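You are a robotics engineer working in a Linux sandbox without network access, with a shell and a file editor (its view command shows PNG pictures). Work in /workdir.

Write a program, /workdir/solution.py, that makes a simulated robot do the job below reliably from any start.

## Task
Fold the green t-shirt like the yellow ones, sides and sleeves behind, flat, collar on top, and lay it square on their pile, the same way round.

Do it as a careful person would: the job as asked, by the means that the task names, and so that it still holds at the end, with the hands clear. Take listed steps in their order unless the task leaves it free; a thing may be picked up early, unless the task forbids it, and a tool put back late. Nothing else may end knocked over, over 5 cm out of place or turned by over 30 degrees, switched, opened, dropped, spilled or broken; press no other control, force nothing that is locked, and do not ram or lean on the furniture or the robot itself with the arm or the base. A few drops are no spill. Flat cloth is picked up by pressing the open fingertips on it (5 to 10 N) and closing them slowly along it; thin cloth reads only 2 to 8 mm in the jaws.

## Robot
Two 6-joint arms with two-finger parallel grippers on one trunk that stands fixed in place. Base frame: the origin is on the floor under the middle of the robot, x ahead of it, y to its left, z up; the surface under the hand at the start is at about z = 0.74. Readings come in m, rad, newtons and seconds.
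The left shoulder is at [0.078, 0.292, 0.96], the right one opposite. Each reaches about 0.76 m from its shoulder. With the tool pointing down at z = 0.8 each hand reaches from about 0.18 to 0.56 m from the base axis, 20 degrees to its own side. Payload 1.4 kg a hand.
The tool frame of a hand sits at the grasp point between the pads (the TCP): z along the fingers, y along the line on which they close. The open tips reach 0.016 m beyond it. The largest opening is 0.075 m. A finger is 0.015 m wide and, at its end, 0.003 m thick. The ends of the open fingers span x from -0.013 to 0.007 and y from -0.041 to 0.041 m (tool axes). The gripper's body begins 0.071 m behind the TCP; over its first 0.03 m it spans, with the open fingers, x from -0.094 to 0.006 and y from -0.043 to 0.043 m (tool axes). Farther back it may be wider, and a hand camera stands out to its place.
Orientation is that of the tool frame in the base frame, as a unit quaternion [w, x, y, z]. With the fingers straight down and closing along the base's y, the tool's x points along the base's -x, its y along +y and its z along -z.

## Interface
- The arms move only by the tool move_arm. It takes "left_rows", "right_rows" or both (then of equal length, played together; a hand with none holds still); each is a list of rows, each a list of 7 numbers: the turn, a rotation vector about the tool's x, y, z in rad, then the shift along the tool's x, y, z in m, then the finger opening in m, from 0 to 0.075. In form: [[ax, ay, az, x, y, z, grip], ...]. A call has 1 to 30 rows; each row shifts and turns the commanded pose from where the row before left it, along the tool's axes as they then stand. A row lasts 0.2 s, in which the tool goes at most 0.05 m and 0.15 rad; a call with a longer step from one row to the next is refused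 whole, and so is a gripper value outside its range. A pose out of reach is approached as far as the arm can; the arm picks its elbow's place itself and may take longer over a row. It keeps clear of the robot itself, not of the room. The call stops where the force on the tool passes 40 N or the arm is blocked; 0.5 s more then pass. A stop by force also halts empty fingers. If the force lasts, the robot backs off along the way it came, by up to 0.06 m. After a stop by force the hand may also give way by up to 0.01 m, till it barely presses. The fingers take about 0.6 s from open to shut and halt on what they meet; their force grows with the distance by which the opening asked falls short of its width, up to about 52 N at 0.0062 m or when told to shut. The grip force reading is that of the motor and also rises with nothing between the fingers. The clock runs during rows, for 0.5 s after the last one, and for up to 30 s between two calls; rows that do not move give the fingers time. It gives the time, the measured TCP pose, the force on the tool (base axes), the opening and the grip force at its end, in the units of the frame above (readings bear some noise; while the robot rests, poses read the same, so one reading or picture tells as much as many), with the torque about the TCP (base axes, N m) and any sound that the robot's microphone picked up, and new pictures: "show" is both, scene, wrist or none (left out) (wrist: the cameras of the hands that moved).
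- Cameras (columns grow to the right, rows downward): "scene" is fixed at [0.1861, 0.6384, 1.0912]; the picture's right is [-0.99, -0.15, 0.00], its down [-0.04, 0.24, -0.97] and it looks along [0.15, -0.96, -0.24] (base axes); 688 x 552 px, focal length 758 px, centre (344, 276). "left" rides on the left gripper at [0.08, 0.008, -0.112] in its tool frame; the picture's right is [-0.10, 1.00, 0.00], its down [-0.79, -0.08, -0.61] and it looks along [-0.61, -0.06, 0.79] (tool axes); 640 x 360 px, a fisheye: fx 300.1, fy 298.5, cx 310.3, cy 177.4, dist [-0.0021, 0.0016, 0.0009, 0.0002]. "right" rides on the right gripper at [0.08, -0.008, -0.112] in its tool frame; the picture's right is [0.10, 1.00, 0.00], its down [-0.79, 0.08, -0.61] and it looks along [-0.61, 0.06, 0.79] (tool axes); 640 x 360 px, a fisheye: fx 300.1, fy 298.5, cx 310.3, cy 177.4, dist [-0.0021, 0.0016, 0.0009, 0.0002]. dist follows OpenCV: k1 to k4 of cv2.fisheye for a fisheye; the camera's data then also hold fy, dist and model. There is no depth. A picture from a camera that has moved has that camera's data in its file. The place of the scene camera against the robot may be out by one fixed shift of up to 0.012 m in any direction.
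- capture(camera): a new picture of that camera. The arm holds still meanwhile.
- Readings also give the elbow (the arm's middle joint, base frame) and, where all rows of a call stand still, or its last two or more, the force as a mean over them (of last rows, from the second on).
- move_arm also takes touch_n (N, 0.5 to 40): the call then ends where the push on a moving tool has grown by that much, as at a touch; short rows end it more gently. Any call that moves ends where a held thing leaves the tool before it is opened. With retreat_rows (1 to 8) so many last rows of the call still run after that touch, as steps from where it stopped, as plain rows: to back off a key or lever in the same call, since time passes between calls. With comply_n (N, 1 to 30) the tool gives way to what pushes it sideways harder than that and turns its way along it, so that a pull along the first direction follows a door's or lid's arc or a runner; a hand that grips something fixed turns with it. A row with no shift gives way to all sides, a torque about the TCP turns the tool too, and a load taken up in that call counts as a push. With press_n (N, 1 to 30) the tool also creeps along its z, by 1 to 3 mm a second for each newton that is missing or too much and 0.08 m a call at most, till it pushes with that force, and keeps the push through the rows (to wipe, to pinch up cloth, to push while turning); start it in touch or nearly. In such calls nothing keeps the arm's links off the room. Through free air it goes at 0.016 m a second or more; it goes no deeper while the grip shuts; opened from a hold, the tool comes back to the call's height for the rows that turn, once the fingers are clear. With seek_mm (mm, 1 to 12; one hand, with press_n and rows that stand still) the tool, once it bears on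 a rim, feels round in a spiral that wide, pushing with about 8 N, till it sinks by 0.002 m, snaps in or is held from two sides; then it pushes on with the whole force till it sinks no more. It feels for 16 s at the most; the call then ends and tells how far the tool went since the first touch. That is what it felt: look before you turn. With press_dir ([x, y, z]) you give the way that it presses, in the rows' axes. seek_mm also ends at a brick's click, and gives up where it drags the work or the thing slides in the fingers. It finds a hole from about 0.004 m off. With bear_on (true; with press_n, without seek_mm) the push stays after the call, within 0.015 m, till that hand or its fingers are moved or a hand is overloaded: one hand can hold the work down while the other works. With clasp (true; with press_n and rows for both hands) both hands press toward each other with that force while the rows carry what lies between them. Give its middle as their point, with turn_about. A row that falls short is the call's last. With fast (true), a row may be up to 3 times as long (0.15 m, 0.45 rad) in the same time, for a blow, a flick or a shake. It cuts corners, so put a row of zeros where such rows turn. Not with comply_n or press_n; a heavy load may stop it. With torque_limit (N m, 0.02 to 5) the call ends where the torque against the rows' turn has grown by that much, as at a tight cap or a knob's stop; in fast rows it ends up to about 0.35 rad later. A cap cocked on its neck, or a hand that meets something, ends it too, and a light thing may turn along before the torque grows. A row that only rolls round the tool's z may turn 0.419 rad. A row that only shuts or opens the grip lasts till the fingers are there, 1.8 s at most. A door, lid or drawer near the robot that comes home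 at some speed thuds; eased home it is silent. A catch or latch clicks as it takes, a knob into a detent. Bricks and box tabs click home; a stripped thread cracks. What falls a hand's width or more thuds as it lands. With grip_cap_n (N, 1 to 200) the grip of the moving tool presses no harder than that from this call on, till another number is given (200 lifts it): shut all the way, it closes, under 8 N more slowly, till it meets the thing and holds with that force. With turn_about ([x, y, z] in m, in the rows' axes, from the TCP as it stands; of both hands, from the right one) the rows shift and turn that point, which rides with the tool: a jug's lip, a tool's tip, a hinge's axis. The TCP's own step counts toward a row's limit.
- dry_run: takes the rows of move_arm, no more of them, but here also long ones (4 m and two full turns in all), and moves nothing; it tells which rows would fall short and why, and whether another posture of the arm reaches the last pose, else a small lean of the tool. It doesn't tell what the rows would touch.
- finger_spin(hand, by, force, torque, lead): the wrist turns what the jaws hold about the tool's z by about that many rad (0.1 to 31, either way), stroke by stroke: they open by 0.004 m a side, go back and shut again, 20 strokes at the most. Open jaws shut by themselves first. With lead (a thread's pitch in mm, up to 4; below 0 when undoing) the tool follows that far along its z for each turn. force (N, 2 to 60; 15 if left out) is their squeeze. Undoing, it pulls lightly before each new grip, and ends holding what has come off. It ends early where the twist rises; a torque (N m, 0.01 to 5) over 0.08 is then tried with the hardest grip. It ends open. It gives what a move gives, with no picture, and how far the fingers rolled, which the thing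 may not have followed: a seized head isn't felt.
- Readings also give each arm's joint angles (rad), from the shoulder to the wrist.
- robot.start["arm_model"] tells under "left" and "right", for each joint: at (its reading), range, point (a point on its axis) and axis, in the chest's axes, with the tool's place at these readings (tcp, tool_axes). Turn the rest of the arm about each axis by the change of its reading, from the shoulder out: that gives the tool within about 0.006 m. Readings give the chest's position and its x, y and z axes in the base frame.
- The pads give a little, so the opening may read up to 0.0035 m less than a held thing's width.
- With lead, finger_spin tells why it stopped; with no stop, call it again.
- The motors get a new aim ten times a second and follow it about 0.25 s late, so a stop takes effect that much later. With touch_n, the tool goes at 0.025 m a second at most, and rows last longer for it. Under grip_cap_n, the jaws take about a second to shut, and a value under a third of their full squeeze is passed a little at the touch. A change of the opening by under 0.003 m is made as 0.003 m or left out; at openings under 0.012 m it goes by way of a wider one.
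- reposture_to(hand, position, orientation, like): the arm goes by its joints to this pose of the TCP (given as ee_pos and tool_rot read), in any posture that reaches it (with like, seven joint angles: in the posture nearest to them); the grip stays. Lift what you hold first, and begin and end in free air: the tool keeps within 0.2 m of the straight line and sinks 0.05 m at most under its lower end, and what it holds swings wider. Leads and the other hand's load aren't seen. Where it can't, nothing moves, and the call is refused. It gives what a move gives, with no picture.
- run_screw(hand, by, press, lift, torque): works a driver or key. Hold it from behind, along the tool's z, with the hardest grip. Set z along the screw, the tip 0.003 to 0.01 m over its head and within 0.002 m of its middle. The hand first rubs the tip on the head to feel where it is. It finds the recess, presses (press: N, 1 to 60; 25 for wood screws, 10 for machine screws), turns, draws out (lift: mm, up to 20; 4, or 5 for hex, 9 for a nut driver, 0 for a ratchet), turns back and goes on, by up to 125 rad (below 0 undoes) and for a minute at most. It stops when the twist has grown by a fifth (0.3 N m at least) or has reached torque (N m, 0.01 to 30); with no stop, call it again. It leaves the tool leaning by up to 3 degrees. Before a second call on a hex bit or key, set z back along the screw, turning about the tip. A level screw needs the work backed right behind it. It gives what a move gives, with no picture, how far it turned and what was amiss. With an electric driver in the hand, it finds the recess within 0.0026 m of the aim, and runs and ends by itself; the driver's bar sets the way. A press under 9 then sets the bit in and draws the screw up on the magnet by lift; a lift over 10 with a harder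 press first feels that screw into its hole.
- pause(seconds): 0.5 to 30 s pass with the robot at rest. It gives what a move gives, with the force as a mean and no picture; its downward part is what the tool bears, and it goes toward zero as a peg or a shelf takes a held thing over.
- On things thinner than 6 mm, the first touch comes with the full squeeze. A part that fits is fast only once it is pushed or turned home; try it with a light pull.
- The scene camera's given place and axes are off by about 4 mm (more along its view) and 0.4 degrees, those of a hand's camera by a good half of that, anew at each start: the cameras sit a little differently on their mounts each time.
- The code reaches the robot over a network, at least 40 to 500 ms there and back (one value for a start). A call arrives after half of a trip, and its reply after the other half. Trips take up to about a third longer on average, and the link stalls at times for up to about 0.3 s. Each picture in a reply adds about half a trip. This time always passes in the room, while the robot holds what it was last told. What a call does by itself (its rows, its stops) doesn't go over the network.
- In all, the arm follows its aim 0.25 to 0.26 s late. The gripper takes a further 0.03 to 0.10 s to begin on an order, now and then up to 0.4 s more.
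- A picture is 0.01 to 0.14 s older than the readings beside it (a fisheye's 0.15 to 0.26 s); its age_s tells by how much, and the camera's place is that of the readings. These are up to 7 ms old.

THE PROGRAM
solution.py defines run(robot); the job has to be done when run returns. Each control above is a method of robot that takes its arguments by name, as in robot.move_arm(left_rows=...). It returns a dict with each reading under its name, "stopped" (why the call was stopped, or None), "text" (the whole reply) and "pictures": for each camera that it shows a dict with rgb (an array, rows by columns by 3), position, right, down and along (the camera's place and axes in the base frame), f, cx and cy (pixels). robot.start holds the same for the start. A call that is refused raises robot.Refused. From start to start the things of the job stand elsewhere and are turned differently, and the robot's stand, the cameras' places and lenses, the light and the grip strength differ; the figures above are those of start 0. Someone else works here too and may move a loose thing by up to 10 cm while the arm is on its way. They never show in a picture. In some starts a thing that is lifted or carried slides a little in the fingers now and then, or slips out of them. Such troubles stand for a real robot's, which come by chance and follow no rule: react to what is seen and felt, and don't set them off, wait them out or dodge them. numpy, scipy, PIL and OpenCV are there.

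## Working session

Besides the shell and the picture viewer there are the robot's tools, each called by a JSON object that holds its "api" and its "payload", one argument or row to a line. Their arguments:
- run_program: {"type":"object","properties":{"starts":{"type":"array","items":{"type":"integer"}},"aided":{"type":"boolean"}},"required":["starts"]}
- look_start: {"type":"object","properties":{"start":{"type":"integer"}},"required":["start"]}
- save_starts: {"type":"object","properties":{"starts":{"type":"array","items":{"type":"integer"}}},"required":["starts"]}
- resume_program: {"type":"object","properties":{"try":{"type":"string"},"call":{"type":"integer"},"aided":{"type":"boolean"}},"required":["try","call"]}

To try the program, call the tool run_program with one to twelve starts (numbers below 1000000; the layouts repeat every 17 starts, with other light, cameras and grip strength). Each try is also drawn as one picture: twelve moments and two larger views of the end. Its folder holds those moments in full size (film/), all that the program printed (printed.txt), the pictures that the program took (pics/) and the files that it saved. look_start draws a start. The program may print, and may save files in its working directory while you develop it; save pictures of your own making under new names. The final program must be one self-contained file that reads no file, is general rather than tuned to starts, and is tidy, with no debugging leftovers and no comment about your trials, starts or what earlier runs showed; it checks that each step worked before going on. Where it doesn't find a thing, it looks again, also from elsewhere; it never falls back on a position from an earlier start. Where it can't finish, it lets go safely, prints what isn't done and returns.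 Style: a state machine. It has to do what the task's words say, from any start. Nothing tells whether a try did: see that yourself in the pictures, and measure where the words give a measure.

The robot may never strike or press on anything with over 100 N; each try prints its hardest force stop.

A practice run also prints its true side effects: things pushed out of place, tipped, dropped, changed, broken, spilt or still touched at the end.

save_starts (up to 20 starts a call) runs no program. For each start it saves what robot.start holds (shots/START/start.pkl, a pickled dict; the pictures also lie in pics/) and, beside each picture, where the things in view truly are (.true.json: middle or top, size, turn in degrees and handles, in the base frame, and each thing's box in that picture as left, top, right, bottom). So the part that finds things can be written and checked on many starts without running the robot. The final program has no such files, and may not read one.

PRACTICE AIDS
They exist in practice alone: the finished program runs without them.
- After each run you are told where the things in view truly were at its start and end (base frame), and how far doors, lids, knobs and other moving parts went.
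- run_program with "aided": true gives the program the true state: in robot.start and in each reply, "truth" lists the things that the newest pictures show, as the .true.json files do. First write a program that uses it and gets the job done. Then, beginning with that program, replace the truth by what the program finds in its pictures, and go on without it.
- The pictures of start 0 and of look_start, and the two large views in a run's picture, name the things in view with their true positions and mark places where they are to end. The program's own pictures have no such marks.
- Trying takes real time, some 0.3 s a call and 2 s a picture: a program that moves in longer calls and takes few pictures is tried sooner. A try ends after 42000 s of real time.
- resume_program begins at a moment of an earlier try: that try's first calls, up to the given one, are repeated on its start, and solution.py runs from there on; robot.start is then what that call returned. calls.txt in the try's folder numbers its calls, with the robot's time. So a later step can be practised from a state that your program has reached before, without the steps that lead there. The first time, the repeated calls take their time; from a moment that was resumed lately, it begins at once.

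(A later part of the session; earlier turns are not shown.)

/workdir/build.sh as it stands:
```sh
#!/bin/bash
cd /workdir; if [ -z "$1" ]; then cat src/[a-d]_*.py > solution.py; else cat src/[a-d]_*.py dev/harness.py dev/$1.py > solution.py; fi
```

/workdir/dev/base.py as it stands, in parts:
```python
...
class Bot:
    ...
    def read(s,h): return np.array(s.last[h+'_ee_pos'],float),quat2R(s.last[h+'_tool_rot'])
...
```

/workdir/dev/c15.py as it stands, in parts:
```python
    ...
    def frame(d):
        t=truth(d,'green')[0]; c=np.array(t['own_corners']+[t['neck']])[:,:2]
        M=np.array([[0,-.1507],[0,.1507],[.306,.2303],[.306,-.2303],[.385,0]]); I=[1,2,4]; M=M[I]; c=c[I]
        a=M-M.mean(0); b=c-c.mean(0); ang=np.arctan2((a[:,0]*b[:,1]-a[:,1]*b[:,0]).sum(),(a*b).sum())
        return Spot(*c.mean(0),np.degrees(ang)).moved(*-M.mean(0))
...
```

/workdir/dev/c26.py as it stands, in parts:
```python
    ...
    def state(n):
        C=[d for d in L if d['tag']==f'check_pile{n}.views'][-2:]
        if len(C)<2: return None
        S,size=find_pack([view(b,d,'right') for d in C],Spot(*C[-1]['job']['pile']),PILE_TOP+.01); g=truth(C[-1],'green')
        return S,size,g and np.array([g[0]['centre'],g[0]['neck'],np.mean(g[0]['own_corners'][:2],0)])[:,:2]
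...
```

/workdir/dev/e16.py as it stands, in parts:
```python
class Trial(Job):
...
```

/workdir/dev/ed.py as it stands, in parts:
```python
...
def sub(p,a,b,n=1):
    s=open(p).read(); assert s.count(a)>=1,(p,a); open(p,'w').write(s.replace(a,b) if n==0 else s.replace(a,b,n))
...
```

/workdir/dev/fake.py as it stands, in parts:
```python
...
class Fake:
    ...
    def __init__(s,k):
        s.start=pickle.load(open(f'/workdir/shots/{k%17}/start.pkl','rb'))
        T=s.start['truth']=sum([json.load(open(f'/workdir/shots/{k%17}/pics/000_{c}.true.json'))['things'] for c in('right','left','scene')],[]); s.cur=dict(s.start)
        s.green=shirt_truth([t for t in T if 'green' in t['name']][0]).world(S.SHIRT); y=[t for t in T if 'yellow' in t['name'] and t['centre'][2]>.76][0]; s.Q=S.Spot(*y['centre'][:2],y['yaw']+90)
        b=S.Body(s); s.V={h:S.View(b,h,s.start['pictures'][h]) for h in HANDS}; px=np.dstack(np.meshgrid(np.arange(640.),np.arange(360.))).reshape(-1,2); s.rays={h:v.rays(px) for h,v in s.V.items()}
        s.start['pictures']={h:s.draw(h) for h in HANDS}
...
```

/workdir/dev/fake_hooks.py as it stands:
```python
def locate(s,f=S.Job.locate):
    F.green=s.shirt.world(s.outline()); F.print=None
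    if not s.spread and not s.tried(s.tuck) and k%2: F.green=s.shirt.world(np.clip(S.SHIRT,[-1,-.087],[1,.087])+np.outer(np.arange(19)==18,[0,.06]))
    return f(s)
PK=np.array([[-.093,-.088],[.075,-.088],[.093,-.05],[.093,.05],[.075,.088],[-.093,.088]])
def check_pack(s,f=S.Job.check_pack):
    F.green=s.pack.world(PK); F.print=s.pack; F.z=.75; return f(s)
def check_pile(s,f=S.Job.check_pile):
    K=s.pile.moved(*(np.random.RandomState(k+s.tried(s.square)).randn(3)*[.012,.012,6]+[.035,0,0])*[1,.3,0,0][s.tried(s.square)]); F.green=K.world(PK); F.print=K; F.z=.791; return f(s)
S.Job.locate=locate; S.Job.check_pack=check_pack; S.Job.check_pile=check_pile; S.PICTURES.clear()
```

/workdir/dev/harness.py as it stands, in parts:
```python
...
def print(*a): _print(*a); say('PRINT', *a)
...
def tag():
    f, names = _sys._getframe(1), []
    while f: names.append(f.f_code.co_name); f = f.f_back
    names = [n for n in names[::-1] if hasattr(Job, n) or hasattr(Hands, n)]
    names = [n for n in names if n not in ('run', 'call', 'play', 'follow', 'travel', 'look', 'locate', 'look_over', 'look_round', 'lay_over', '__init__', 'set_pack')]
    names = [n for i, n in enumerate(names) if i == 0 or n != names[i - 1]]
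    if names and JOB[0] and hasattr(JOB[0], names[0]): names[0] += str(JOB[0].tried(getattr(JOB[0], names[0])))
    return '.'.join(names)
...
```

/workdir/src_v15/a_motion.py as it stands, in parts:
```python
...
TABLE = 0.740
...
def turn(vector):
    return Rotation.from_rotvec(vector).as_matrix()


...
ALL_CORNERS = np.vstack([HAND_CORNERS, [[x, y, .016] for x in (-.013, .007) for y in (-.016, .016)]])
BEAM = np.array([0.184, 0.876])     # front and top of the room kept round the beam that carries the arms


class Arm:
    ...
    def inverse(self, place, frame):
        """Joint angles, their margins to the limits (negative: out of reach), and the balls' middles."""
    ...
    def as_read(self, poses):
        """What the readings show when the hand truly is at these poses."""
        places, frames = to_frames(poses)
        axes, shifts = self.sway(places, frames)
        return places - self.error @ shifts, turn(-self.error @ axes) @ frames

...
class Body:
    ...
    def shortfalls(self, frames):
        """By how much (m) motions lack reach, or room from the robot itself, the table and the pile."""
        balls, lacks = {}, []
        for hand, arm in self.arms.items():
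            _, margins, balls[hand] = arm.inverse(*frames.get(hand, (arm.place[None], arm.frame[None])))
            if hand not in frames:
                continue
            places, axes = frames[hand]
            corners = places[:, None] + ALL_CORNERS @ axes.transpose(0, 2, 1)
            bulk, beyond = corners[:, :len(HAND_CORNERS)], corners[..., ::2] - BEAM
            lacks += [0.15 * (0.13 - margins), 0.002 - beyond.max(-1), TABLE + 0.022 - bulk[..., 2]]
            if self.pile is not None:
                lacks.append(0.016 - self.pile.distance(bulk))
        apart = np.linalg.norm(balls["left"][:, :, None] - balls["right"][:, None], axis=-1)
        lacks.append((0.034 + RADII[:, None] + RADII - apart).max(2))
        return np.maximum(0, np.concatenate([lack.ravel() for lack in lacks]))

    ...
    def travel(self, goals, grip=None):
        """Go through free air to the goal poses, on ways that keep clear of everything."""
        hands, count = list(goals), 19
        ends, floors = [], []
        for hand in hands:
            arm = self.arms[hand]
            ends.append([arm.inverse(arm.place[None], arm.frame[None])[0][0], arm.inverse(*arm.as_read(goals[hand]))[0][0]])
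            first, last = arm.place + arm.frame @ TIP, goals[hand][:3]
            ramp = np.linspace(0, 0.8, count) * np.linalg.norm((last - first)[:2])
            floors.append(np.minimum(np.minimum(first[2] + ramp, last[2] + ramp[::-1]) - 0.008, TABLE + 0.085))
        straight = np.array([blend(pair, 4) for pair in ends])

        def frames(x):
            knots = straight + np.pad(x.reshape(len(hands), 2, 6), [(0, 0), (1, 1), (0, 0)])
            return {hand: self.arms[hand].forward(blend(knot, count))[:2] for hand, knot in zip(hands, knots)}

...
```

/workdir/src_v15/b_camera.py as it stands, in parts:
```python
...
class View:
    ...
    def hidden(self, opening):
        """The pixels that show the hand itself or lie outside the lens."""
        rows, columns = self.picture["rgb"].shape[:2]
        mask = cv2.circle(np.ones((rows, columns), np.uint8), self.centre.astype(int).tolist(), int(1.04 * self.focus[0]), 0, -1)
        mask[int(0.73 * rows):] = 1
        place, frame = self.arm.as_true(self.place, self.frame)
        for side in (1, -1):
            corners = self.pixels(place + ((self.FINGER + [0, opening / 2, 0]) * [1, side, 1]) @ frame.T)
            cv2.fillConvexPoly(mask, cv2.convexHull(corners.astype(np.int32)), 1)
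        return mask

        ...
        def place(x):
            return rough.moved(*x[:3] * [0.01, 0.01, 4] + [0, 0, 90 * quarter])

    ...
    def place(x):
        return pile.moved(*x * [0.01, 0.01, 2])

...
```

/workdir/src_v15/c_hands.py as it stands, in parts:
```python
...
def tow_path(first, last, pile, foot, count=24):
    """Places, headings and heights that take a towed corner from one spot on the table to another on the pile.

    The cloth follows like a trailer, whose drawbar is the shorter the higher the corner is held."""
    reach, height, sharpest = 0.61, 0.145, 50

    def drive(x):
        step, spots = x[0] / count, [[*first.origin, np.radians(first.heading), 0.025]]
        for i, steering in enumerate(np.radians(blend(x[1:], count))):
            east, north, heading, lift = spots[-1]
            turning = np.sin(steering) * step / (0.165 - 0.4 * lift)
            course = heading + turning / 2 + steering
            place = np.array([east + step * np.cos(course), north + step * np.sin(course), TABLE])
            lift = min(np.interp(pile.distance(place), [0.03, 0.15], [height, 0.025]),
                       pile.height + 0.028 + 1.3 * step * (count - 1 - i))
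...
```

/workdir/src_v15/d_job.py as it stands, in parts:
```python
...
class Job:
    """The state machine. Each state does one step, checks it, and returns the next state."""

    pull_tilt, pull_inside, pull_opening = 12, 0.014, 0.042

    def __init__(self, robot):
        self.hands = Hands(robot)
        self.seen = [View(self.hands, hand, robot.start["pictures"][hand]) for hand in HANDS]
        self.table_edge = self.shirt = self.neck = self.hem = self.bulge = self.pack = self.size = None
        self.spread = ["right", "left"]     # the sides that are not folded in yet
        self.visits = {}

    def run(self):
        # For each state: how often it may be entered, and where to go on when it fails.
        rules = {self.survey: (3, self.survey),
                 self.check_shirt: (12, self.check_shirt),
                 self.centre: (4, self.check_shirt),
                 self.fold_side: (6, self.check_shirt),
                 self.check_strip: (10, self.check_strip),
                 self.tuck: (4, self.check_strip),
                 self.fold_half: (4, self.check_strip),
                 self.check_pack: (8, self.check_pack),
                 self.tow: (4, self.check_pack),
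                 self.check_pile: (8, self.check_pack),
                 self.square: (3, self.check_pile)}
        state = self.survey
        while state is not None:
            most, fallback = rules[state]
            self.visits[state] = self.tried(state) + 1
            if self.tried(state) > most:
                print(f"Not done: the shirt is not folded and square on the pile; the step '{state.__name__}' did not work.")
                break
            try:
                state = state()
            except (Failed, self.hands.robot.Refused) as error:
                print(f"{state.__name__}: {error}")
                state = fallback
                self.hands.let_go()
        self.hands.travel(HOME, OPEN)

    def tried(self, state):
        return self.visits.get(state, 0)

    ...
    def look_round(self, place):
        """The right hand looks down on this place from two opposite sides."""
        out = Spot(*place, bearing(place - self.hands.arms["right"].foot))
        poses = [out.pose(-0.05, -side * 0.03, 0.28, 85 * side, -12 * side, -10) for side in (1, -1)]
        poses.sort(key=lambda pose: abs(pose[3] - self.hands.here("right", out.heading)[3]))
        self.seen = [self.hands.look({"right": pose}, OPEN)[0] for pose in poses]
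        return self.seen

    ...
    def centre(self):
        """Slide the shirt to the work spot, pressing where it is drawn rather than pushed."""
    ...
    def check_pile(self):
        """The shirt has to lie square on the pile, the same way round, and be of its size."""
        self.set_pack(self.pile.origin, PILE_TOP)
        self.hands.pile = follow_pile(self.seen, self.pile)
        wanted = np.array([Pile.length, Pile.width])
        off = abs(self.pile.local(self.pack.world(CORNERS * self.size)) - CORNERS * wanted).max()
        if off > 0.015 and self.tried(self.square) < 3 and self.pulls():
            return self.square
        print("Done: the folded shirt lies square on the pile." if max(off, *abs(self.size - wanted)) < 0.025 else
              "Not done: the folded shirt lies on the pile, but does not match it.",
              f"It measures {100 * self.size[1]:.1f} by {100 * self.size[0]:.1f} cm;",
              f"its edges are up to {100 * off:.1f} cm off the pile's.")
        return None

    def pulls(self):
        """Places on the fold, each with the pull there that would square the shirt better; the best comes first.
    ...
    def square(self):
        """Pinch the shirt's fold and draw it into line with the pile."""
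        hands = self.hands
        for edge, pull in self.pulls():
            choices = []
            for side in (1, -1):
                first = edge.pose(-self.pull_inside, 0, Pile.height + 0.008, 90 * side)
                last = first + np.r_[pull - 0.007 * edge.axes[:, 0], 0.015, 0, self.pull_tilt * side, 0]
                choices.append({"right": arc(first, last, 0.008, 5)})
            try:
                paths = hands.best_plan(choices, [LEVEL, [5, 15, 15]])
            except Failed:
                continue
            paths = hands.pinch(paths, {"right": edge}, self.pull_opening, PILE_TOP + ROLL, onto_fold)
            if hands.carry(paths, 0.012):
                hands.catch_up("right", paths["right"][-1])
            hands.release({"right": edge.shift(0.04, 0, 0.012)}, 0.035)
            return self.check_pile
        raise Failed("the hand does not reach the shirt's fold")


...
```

View /workdir/dev/v.png

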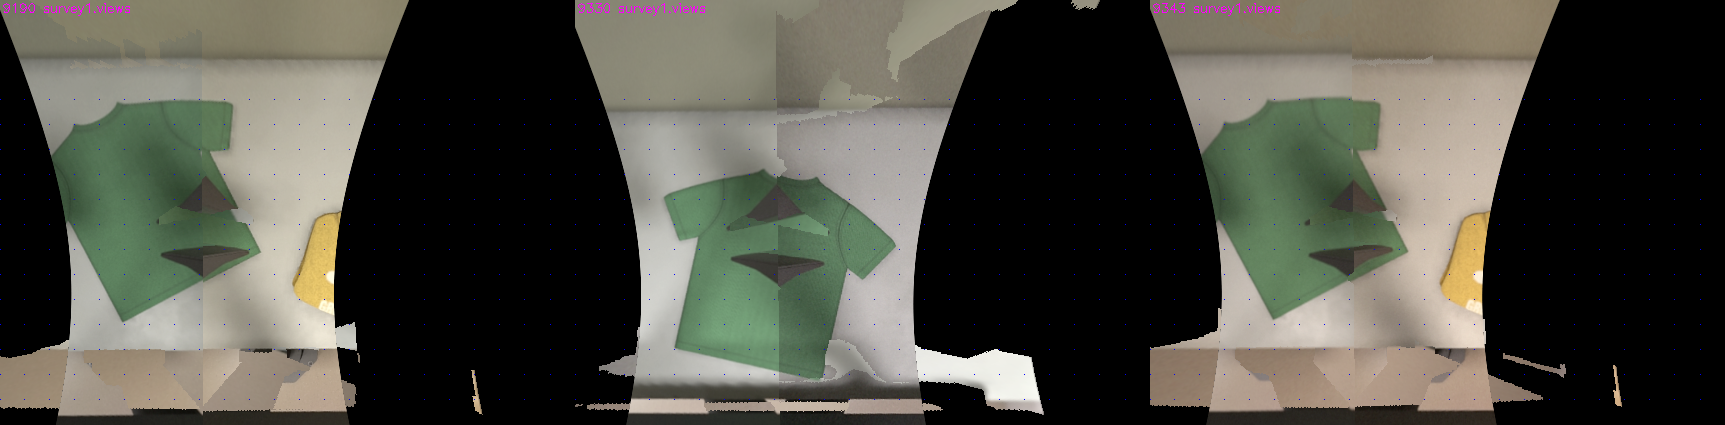

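```bash
cd /workdir/dev && python c38.py '0.61, 0.145, 50=>0.61, 0.145, np.array([52,54,50,36,14])'; echo; python c38.py '0.61, 0.145, 50=>0.61, 0.145, np.array([51,52,52,50,42,32,12])' '[steering] * 5=>[steering] * 7' '[20] * 5=>[20] * 7' 'x[1:] / 40=>x[1:] / 48' 'np.diff(x[1:]) / 25=>np.diff(x[1:]) / 20'; cat ed.py; cat fake.py | head -60
```

```text
0 [  0.67 -53.29 -56.02 -50.28 -21.63 -15.82] reach 0.548 xmax 0.555 umax 0.211 end [-0.  0.] 0.3
1 [  0.77 -54.21 -56.33 -44.55 -11.3  -12.7 ] reach 0.546 xmax 0.552 umax 0.273 end [-0.  0.] 0.1
2 [  0.74 -53.37 -55.43 -43.56 -14.12 -14.23] reach 0.548 xmax 0.557 umax 0.247 end [-0.  0.] 0.2
3 [  0.74 -47.94 -43.64 -33.89 -24.11 -16.88] reach 0.583 xmax 0.628 umax 0.18 end [-0.  0.] 0.4
4 [  0.67 -55.82 -61.7  -55.06 -16.32  -5.6 ] reach 0.539 xmax 0.534 umax 0.28 end [-0. -0.] 0.1
5 [  0.7  -52.57 -55.42 -47.78  -8.8   -7.69] reach 0.55 xmax 0.558 umax 0.303 end [-0.  0.] 0.2
6 [  0.8  -48.13 -52.41 -43.93 -19.66 -14.83] reach 0.563 xmax 0.577 umax 0.219 end [-0.  0.] 0.3
7 [  0.58 -57.23 -65.69 -58.09 -17.64  -4.88] reach 0.534 xmax 0.522 umax 0.268 end [-0. -0.] 0.1
8 [  0.81 -41.82 -47.23 -43.39 -23.37 -15.54] reach 0.588 xmax 0.613 umax 0.2 end [-0.  0.] 0.3
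9 [  0.52 -57.38 -65.36 -57.27 -28.88 -14.85] reach 0.533 xmax 0.522 umax 0.202 end [-0.  0.] 0.1
10 [  0.73 -42.35 -43.71 -45.84 -39.42 -21.66] reach 0.613 xmax 0.631 umax 0.155 end [-0.  0.] 0.6
11 [  0.96 -44.18 -37.87 -30.94 -33.47 -18.09] reach 0.611 xmax 0.66 umax 0.166 end [-0.  0.] 0.4
12 [  0.7  -53.33 -60.77 -56.86 -16.94  -1.59] reach 0.544 xmax 0.541 umax 0.297 end [-0.  0.] 0.1
13 [  0.72 -51.96 -50.48 -37.82 -18.78 -15.49] reach 0.557 xmax 0.582 umax 0.212 end [-0.  0.] 0.3
14 [  0.86 -50.94 -39.54 -17.63 -37.32 -28.69] reach 0.617 xmax 0.676 umax 0.135 end [-0.  0.] 1.0
15 [  0.66 -55.82 -62.26 -54.93  -5.71   1.94] reach 0.538 xmax 0.533 umax 0.354 end [-0. -0.] 0.1
16 [  0.85 -45.45 -38.59 -30.08 -26.94 -17.43] reach 0.609 xmax 0.662 umax 0.17 end [-0.  0.] 0.4

0 [  0.69 -45.96 -52.66 -54.09 -51.74 -34.12 -15.61 -12.87] reach 0.563 xmax 0.571 umax 0.228 end [-0.  0.] 0.3
1 [  0.78 -53.   -54.64 -53.3  -44.33 -22.83  -8.64 -12.35] reach 0.549 xmax 0.558 umax 0.279 end [-0.  0.] 0.2
2 [  0.75 -52.25 -53.69 -52.68 -43.31 -23.97 -12.35 -12.84] reach 0.552 xmax 0.562 umax 0.253 end [-0.  0.] 0.2
3 [  0.74 -48.32 -46.16 -40.23 -33.62 -25.88 -24.09 -15.  ] reach 0.581 xmax 0.627 umax 0.178 end [-0.  0.] 0.4
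4 [  0.7  -51.5  -55.59 -58.02 -55.5  -36.09  -4.86  -4.55] reach 0.55 xmax 0.552 umax 0.296 end [-0.  0.] 0.2
5 [  0.71 -51.66 -53.49 -53.42 -48.35 -21.72  -4.83  -8.18] reach 0.553 xmax 0.563 umax 0.306 end [-0.  0.] 0.2
6 [  0.81 -48.16 -50.64 -49.72 -42.95 -29.14 -16.71 -13.47] reach 0.564 xmax 0.581 umax 0.223 end [-0.  0.] 0.3
7 [  0.59 -55.61 -61.46 -62.88 -57.89 -34.93  -8.87  -3.73] reach 0.537 xmax 0.529 umax 0.272 end [-0. -0.] 0.1
8 [  0.81 -42.21 -45.1  -46.07 -42.31 -31.47 -20.11 -14.09] reach 0.59 xmax 0.615 umax 0.203 end [-0.  0.] 0.3
9 [  0.53 -56.18 -61.85 -62.75 -57.38 -40.75 -22.58 -12.54] reach 0.535 xmax 0.527 umax 0.206 end [-0. -0.] 0.0
10 [  0.73 -41.9  -44.28 -42.82 -45.4  -42.94 -35.31 -18.99] reach 0.612 xmax 0.633 umax 0.158 end [-0.  0.] 0.7
11 [  0.96 -43.88 -40.84 -34.21 -31.32 -33.32 -30.3  -16.38] reach 0.611 xmax 0.661 umax 0.167 end [-0.  0.] 0.5
12 [  0.71 -51.69 -55.89 -58.29 -55.72 -36.89  -3.81  -3.16] reach 0.549 xmax 0.552 umax 0.306 end [-0.  0.] 0.2
13 [  0.73 -51.14 -51.8  -46.79 -37.54 -24.12 -18.25 -13.89] reach 0.557 xmax 0.582 umax 0.213 end [-0.  0.] 0.3
14 [  0.87 -46.25 -42.18 -33.97 -23.46 -25.   -39.22 -25.1 ] reach 0.614 xmax 0.674 umax 0.133 end [-0.  0.] 0.9
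15 [  0.67 -54.3  -58.85 -59.72 -54.99 -24.33   2.12   1.74] reach 0.541 xmax 0.54 umax 0.357 end [-0. -0.] 0.2
16 [  0.85 -45.6  -41.81 -34.92 -30.12 -27.53 -25.95 -15.64] reach 0.608 xmax 0.661 umax 0.17 end [-0.  0.] 0.4
import os; os.chdir('/workdir')
def sub(p,a,b,n=1):
    s=open(p).read(); assert s.count(a)>=1,(p,a); open(p,'w').write(s.replace(a,b) if n==0 else s.replace(a,b,n))
def between(p,a,b,new):
    s=open(p).read(); i=s.index(a); j=s.index(b,i) if b else len(s); open(p,'w').write(s[:i]+new+s[j:])
A,B,C,D=['src/'+n for n in('a_motion.py','b_camera.py','c_hands.py','d_job.py')]
"""Kinematics-only stand-in for the robot with drawn pictures of an ideal cloth, to catch errors before a real try."""
import sys,os,pickle,json,time,numpy as np,cv2
sys.path.insert(0,'/workdir')
import solution as S
from scipy.spatial.transform import Rotation as Rot
HANDS=S.HANDS; quat2R=lambda q:Rot.from_quat([*q[1:],q[0]]).as_matrix()
def shirt_truth(t):
    c=np.array(t['own_corners']+[t['neck']])[:,:2]; M=np.array([[0,-.1507],[0,.1507],[.306,.2303],[.306,-.2303],[.385,0]])
    a=M-M.mean(0); b=c-c.mean(0); ang=np.arctan2((a[:,0]*b[:,1]-a[:,1]*b[:,0]).sum(),(a*b).sum()); return S.Spot(*c.mean(0),np.degrees(ang)).moved(*-M.mean(0))
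class Fake:
    class Refused(Exception): pass
    z=.742; print=None
    def __init__(s,k):
        s.start=pickle.load(open(f'/workdir/shots/{k%17}/start.pkl','rb'))
        T=s.start['truth']=sum([json.load(open(f'/workdir/shots/{k%17}/pics/000_{c}.true.json'))['things'] for c in('right','left','scene')],[]); s.cur=dict(s.start)
        s.green=shirt_truth([t for t in T if 'green' in t['name']][0]).world(S.SHIRT); y=[t for t in T if 'yellow' in t['name'] and t['centre'][2]>.76][0]; s.Q=S.Spot(*y['centre'][:2],y['yaw']+90)
        b=S.Body(s); s.V={h:S.View(b,h,s.start['pictures'][h]) for h in HANDS}; px=np.dstack(np.meshgrid(np.arange(640.),np.arange(360.))).reshape(-1,2); s.rays={h:v.rays(px) for h,v in s.V.items()}
        s.start['pictures']={h:s.draw(h) for h in HANDS}
    def draw(s,h):
        v=s.V[h]; v.place,v.frame=np.array(s.cur[h+'_ee_pos']),quat2R(s.cur[h+'_tool_rot']); im=np.full((360,640,3),(190,185,180),np.uint8)
        pr=[[-.08,-.03],[-.02,-.03],[-.02,.03],[-.08,.03]]
        for poly,z,c in sorted([(s.green,s.z,(60,110,65)),(s.Q.world(S.FOLDED),.771,(210,170,70)),(s.Q.world(pr),.772,(230,225,220))]+([(s.print.world(pr),s.z+.001,(230,225,220))] if s.print else []),key=lambda a:a[1]):
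            m=cv2.fillPoly(np.zeros((2000,2000),np.uint8),[((poly+1)*1000).astype(np.int32)],1); g=((v.ground(s.rays[h],z)[:,:2]+1)*1000).astype(np.float32).reshape(360,640,2)
            im[cv2.remap(m,g[...,0],g[...,1],cv2.INTER_NEAREST)>0]=c
        p,a=v.camera(); return dict(v.picture,rgb=im,position=p,right=a[:,0],down=a[:,1],along=a[:,2])
    def move_arm(s,**kw):
        c=dict(s.cur)
        for h in HANDS:
            rows=kw.get(h+'_rows')
            if not rows: continue
            assert len(rows)<=30; json.dumps(rows)
            p=np.array(c[h+'_ee_pos']); R=quat2R(c[h+'_tool_rot'])
            for r in rows:
                assert np.linalg.norm(r[:3])<=0.15*(3 if kw.get('fast') else 1) and np.linalg.norm(r[3:6])<=0.05*(3 if kw.get('fast') else 1) and 0<=r[6]<=0.075,r
                p=p+R@r[3:6]; R=R@S.turn(r[:3])
            if 'press_n' in kw: p=p+R[:,2]*.004; c[h+'_wrist_force']=[0,0,7.]
            q=Rot.from_matrix(R).as_quat(); c[h+'_ee_pos']=list(p); c[h+'_tool_rot']=[q[3],*q[:3]]; c[h+'_gripper_width']=max(r[6],0.004); c[h+'_grasp_force']=30.*(r[6]<.003); n=len(rows)
        c['time']+=0.2*n+0.8; s.cur=c; c['pictures']={h:s.draw(h) for h in HANDS if kw.get(h+'_rows') and kw.get('show')}; return c
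    def capture(s,camera): return {'pictures':{camera:s.draw(camera)},'truth':s.cur['truth'],'stopped':None}
    def pause(s,seconds): return s.cur
if __name__=='__main__':
    exec(open('/workdir/dev/fake_hooks.py').read())
    def bp(s,c,l,f=S.Body.plan):
        r=f(s,c,l); S.say('  COST',S.tag(),round(r[1],1)); return r
    S.Body.plan=bp; S.Spy.save=lambda s:None
    for k in map(int,sys.argv[1:]):
        d=f'/tmp/fake/start{k}'; os.makedirs(d,exist_ok=True); os.chdir(d); S._out=None; t=time.process_time()
        F=Fake(k); S.run(F); T=open('say.txt').read().split('\n'); print(k,k%17,'t=%.0f cpu=%.0f'%(F.cur['time'],time.process_time()-t),[l for l in T if 'PRINT' in l][:3],' '.join(':'.join(l.split()[1:]) for l in T if 'COST' in l and float(l.split()[-1])>12))
```

```bash
cd /workdir && python - <<'EOF'
exec(open('dev/ed.py').read())
sub(C,'''    The cloth follows like a trailer, whose drawbar is the shorter the higher the corner is held."""
    reach, height, sharpest = 0.61, 0.145, 50
''','''    The cloth follows like a trailer, whose drawbar is the shorter the higher the corner is held.
    The way ends nearly straight, which keeps the fold taut while the corner comes down."""
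    reach, height, sharpest = 0.61, 0.145, np.array([51, 52, 52, 50, 42, 32, 12])
''')
sub(C,'x[1:] / 40','x[1:] / 48'); sub(C,'np.diff(x[1:]) / 25','np.diff(x[1:]) / 20')
sub(C,'[steering] * 5','[steering] * len(sharpest)'); sub(C,'[20] * 5','[20] * len(sharpest)')
EOF
cd dev; python top.py 4 '02[01]' 8307,8363,8248,9290,9237,8343,8211,9330 0.4,0.9,-0.4,0.3,0.002 survey1.views
```

```text
(500, 1400, 3)
```

View /workdir/dev/v.png

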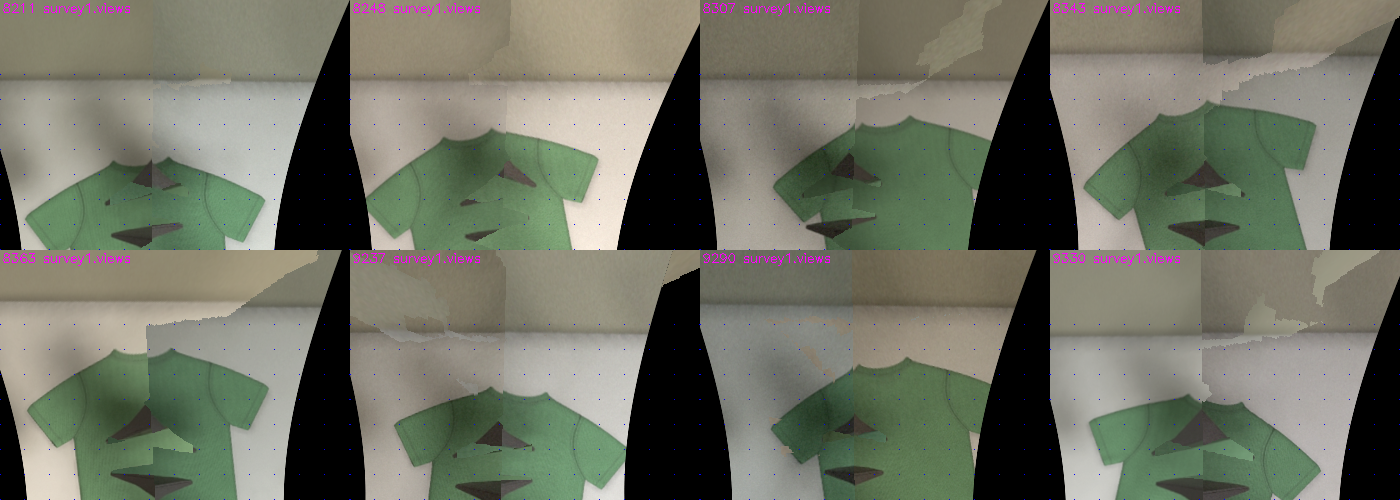

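```bash
cd /workdir && python - <<'EOF'
exec(open('dev/ed.py').read())
sub(D,'''    pull_tilt, pull_inside, pull_opening = 12, 0.014, 0.042

''','')
sub(D,'-self.pull_inside','-0.012'); sub(D,'self.pull_tilt * side','12 * side'); sub(D,'self.pull_opening','0.037')
sub('dev/fake.py',"                p=p+R@r[3:6]; R=R@S.turn(r[:3])\n","                p=p+R@r[3:6]; R=R@S.turn(r[:3]); x=(p+S.ALL_CORNERS@R.T)[:,0].max(); t=S.tag().split('.')[0][:-1]; s.far[t]=max(s.far.get(t,0),round(x,3))\n")
sub('dev/fake.py',"    def __init__(s,k):\n","    def __init__(s,k):\n        s.far={}\n")
sub('dev/fake.py',"[l for l in T if 'PRINT' in l][:3]","{t:float(x) for t,x in F.far.items() if x>.69},[l[:30] for l in T if 'PRINT' in l][:3]")
open('dev/e17.py','w').write('class Trial(Job): pass\n')
EOF
./build.sh e17 && (OMP_NUM_THREADS=1 python dev/fake.py 0 3 10 11 > /tmp/a.txt & OMP_NUM_THREADS=1 python dev/fake.py 14 16 8 13; wait; cat /tmp/a.txt); grep -h "tow1.carry" runs/*_start{9330,7273,6151}/say.txt
```

```text
Done: the folded shirt lies square on the pile. It measures 17.8 by 18.9 cm; its edges are up to 1.4 cm off the pile's.
14 14 t=141 cpu=16 {'tow': 0.723} ['PRINT Done: the folded shirt l'] tow1:17.1
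Done: the folded shirt lies square on the pile. It measures 17.8 by 18.9 cm; its edges are up to 0.6 cm off the pile's.
16 16 t=159 cpu=16 {'tow': 0.72} ['PRINT Done: the folded shirt l'] tow1:12.1
Done: the folded shirt lies square on the pile. It measures 18.1 by 18.9 cm; its edges are up to 1.8 cm off the pile's.
8 8 t=141 cpu=28 {} ['PRINT Done: the folded shirt l'] 
Done: the folded shirt lies square on the pile. It measures 17.8 by 18.8 cm; its edges are up to 0.7 cm off the pile's.
13 13 t=173 cpu=32 {} ['PRINT Done: the folded shirt l'] 
Done: the folded shirt lies square on the pile. It measures 17.8 by 18.8 cm; its edges are up to 0.6 cm off the pile's.
0 0 t=157 cpu=20 {} ['PRINT Done: the folded shirt l'] 
Done: the folded shirt lies square on the pile. It measures 17.9 by 18.8 cm; its edges are up to 1.9 cm off the pile's.
3 3 t=155 cpu=33 {'tow': 0.696} ['PRINT Done: the folded shirt l'] 
Done: the folded shirt lies square on the pile. It measures 17.9 by 18.8 cm; its edges are up to 0.6 cm off the pile's.
10 10 t=160 cpu=23 {'tow': 0.693} ['PRINT Done: the folded shirt l'] fold_side2.best_plan:12.8 tow1:16.8
Done: the folded shirt lies square on the pile. It measures 17.8 by 18.8 cm; its edges are up to 1.7 cm off the pile's.
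11 11 t=157 cpu=18 {'tow': 0.718} ['PRINT Done: the folded shirt l'] 
77 tow1.carry n=22 t=139.7 rt=2436 | r [670,-259,757,30,12,33] d[2,5,-8] F[5,1,1] w=3.7/59
78 tow1.carry n=22 t=144.9 rt=2649 | r [432,-494,798,-70,18,12] d[1,9,-10] F[2,-2,1] w=3.7/59
65 tow1.carry n=23 t=115.1 rt=2327 | r [668,-254,758,38,8,35] d[0,7,-8] F[4,0,0] w=4.9/59
66 tow1.carry n=23 t=120.3 rt=2551 | r [429,-480,798,-70,16,16] d[3,5,-9] F[2,-2,0] w=4.7/59
61 tow1.carry n=23 t=121.6 rt=2453 | r [675,-266,763,39,6,34] d[6,3,-5] F[-5,0,0] w=4.8/59
62 tow1.carry n=22 t=126.7 rt=2618 | r [443,-478,796,-70,7,6] d[3,5,-11] F[3,-1,0] w=4.6/59
```

```bash
cd /workdir && python - <<'EOF'
exec(open('dev/ed.py').read())
sub(A,'''the beam that carries the arms
''','''the beam that carries the arms
FARTHEST = 0.716                    # the hands go no farther ahead, as a wall stands behind the table
''')
sub(A,'''            lacks += [0.15 * (0.13 - margins), 0.002 - beyond.max(-1), TABLE + 0.022 - bulk[..., 2]]
''','''            lacks += [0.15 * (0.13 - margins), 0.002 - beyond.max(-1), TABLE + 0.022 - bulk[..., 2],
                      corners[..., 0] - FARTHEST]
''')
sub(A,'room from the robot itself, the table and the pile','room from the robot itself, the table, the wall and the pile')
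sub(A,'''            ends.append([arm.inverse(arm.place[None], arm.frame[None])[0][0], arm.inverse(*arm.as_read(goals[hand]))[0][0]])
''','''            now, goal = (arm.place[None], arm.frame[None]), arm.as_read(goals[hand])
            ends.append([arm.inverse(*now)[0][0], arm.inverse(*goal)[0][0]])
''')
sub(B,'''        mask = cv2.circle(np.ones((rows, columns), np.uint8), self.centre.astype(int).tolist(), int(1.04 * self.focus[0]), 0, -1)
''','''        mask = np.ones((rows, columns), np.uint8)
        cv2.circle(mask, self.centre.astype(int).tolist(), int(1.04 * self.focus[0]), 0, -1)
''')
sub(D,'''                print(f"Not done: the shirt is not folded and square on the pile; the step '{state.__name__}' did not work.")
''','''                print("Not done: the shirt is not folded and square on the pile;",
                      f"the step '{state.__name__}' did not work.")
''')
sub(D,'''        if off > 0.015 and self.tried(self.square) < 3 and self.pulls():
''','''        pulled = self.tried(self.square)
        if off > 0.015 + 0.003 * pulled and pulled < 3 and self.pulls():
''')
EOF
./build.sh e17; awk 'length>120{print FILENAME": "FNR}' src/*.py; OMP_NUM_THREADS=1 python dev/fake.py 14 11 | grep -v ^Done; cd dev; OMP_NUM_THREADS=1 python c31.py 021 2>&1 | tail -16; python tags.py 4 340 021 all 'check_pile..views#-1/right/150,0,470,230'
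```

```text
14 14 t=141 cpu=13 {'tow': 0.716} ['PRINT Done: the folded shirt l'] tow1:16.5
11 11 t=157 cpu=11 {'tow': 0.716} ['PRINT Done: the folded shirt l'] 
9190 est [-2,-2]  | H [360,1]   span [-7,137]  hem [16,-4]  top [390,1]   | H [0,-12]   span [1,160]   hem [1,-4]   top [4,-13]   | hem [1,-3]   top [-6,-18] fold [153,-4]  a  0 OFF [-7,-15]  z 36 > [-2,-4]   > [-22,-6] 
9206 est [-5,28]  | H [351,8]   span [-6,117]  hem [14,-3]  top [381,-2]  | H [6,11]    span [6,139]   hem [-2,-2]  top [14,-1]   | hem [1,-6]   top [-12,-3] fold [160,12]  a  1 OFF [-13,2]   z 41 > [-9,8]    > [-9,10]  
9215 est [-2,0]   | H [367,2]   span [-7,113]  hem [17,-4]  top [390,7]   | H [5,-7]    span [3,124]   hem [6,-7]   top [17,-7]   | hem [8,-8]   top [-20,-9] fold [166,-11] a -0 OFF [-28,-1]  z 34 > [-7,14]   > [-14,12] 
9237 est [-2,3]   | H [363,1]   span [3,101]   hem [15,6]   top [389,4]   | H [12,-8]   span [1,114]   hem [0,6]    top [19,-5]   | hem [-1,5]   top [-21,-5] fold [165,9]   a  3 OFF [-20,-10] z 39 > [-3,3]    > [-4,4]   
9255 est [-3,3]   | H [358,0]   span [-5,109]  hem [12,-2]  top [384,3]   | H [7,-5]    span [-1,130]  hem [2,-6]   top [4,-6]    | hem [2,-6]   top [-27,-4] fold [155,-5]  a  2 OFF [-30,2]   z 45 > [-16,11]  > [-17,8]  
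9277 est [-2,2]   | H [368,12]  span [7,99]    hem [18,3]   top [388,8]   | H [8,-4]    span [-2,129]  hem [7,-1]   top [2,-12]   | hem [6,-2]   top [-7,-17] fold [170,-2]  a  1 OFF [-13,-14] z 40 > [-1,-5]   > [-4,-5]  
9290 est [-2,3]   | H [360,5]   span [-5,98]   hem [14,5]   top [390,-2]  | H [7,-8]    span [-4,117]  hem [4,7]    top [5,-17]   | hem [3,6]    top [-13,-19] fold [168,-1]  a -1 OFF [-17,-24] z 35 > [-4,-20]  > [-4,-21] 
9303 est [1,-4]   | H [364,4]   span [-16,112] hem [17,-5]  top [388,9]   | H [8,-10]   span [-7,126]  hem [6,-7]   top [13,-8]   | hem [5,-6]   top [-26,-8] fold [159,-9]  a -1 OFF [-30,-2]  z 37 > [-8,7]    > [-17,5]  
9330 est [-4,-6]  | H [353,4]   span [-19,105] hem [18,-4]  top [390,7]   | H [11,-14]  span [-3,131]  hem [10,-5]  top [0,-19]   | hem [11,-5]  top [-28,-20] fold [164,-6]  a  2 OFF [-38,-15] z 38 > [-4,-13]  > [-28,-15]
9343 est [-1,7]   | H [357,4]   span [-11,120] hem [12,5]   top [387,1]   | H [6,-1]    span [-2,139]  hem [1,7]    top [-1,-7]   | hem [1,7]    top [-14,-9] fold [158,8]   a  2 OFF [-15,-16] z 39 > [-13,-11] > [-15,-11]
9365 est [2,-2]   | H [367,-5]  span [7,108]   hem [15,0]   top [386,4]   | H [9,-11]   span [6,130]   hem [-4,-4]  top [16,1]    | hem [-4,-5]  top [-22,3]  fold [162,-4]  a -2 OFF [-18,7]   z 36 > [-2,17]   > [-1,17]  
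9380 est [-2,0]   | H [365,0]   span [-10,103] hem [16,6]   top [392,-1]  | H [4,-9]    span [-3,118]  hem [1,6]    top [14,-9]   | hem [4,7]    top [-23,-9] fold [168,11]  a  4 OFF [-27,-16] z 35 > [-5,-4]   > [-8,-4]  
(1892, 1020)
```

View /workdir/dev/v.png

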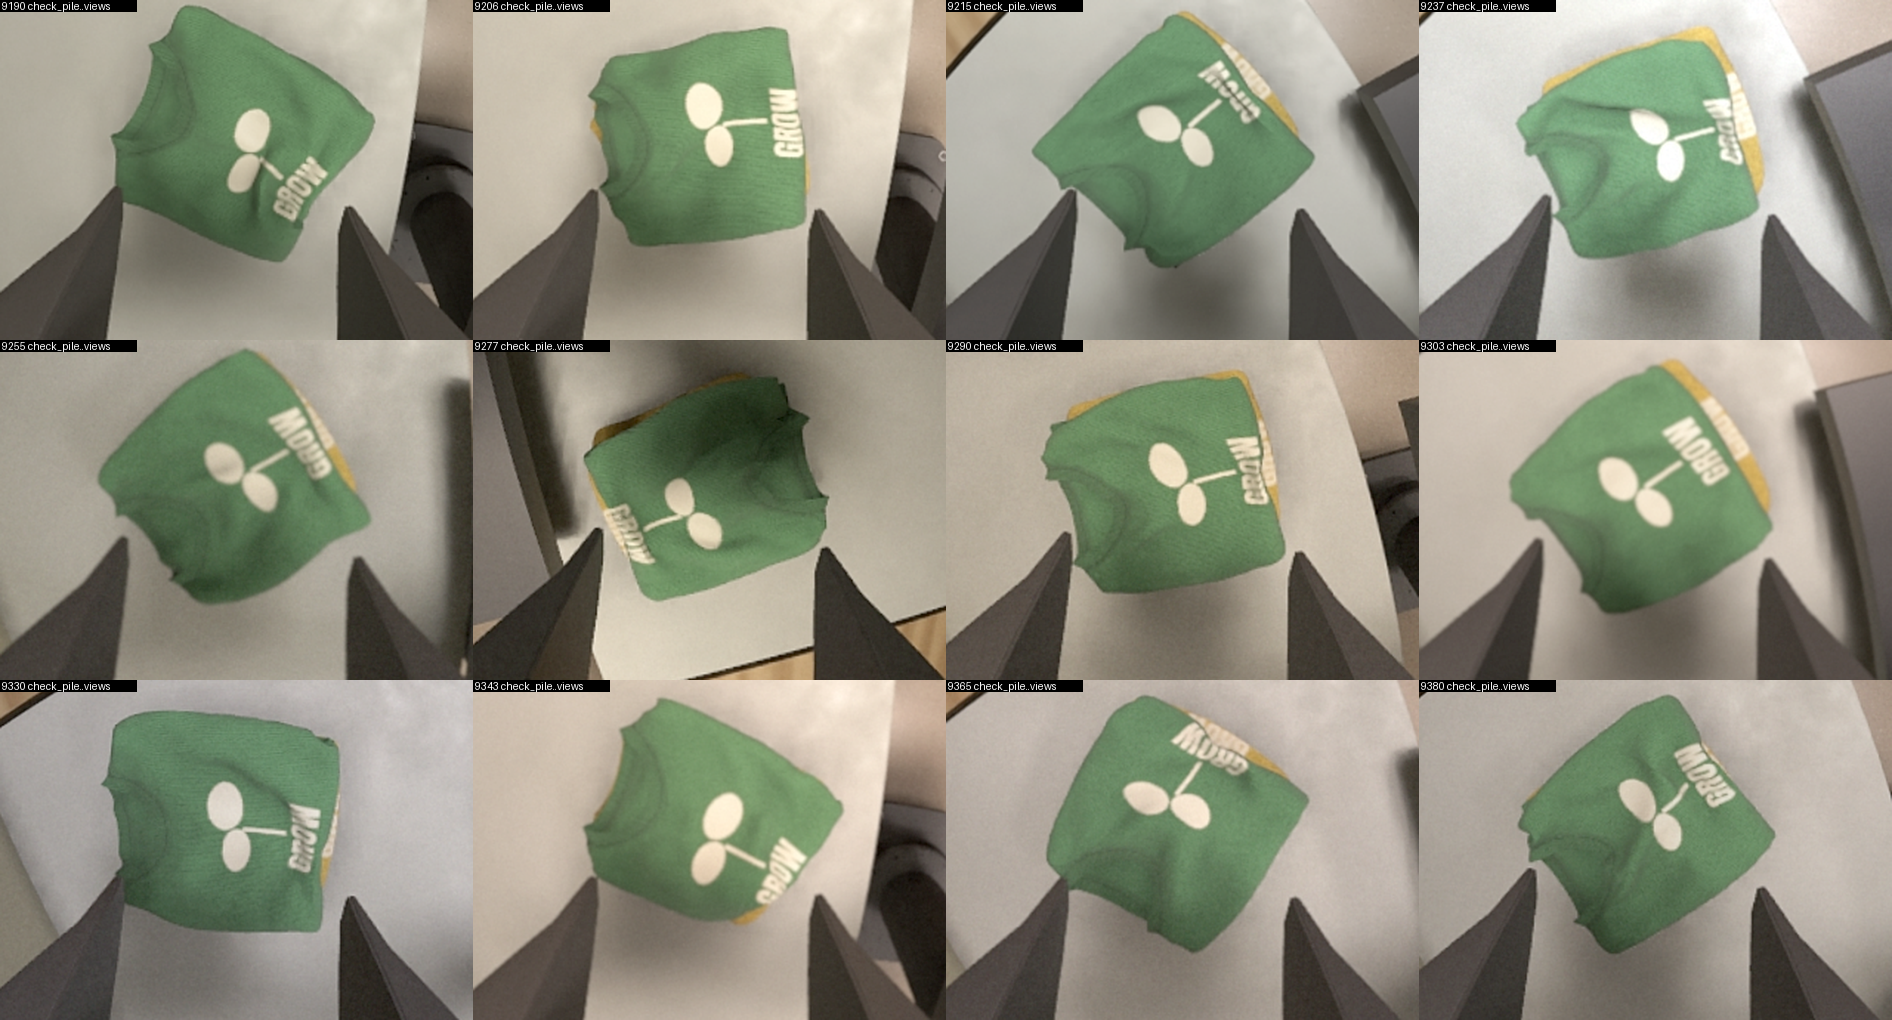

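```bash
cd /workdir && rm -rf src_v16 && cp -r src src_v16; tail -3 solution.py
```

```text
    try: job.run()
    finally: spy.save()
class Trial(Job): pass
```

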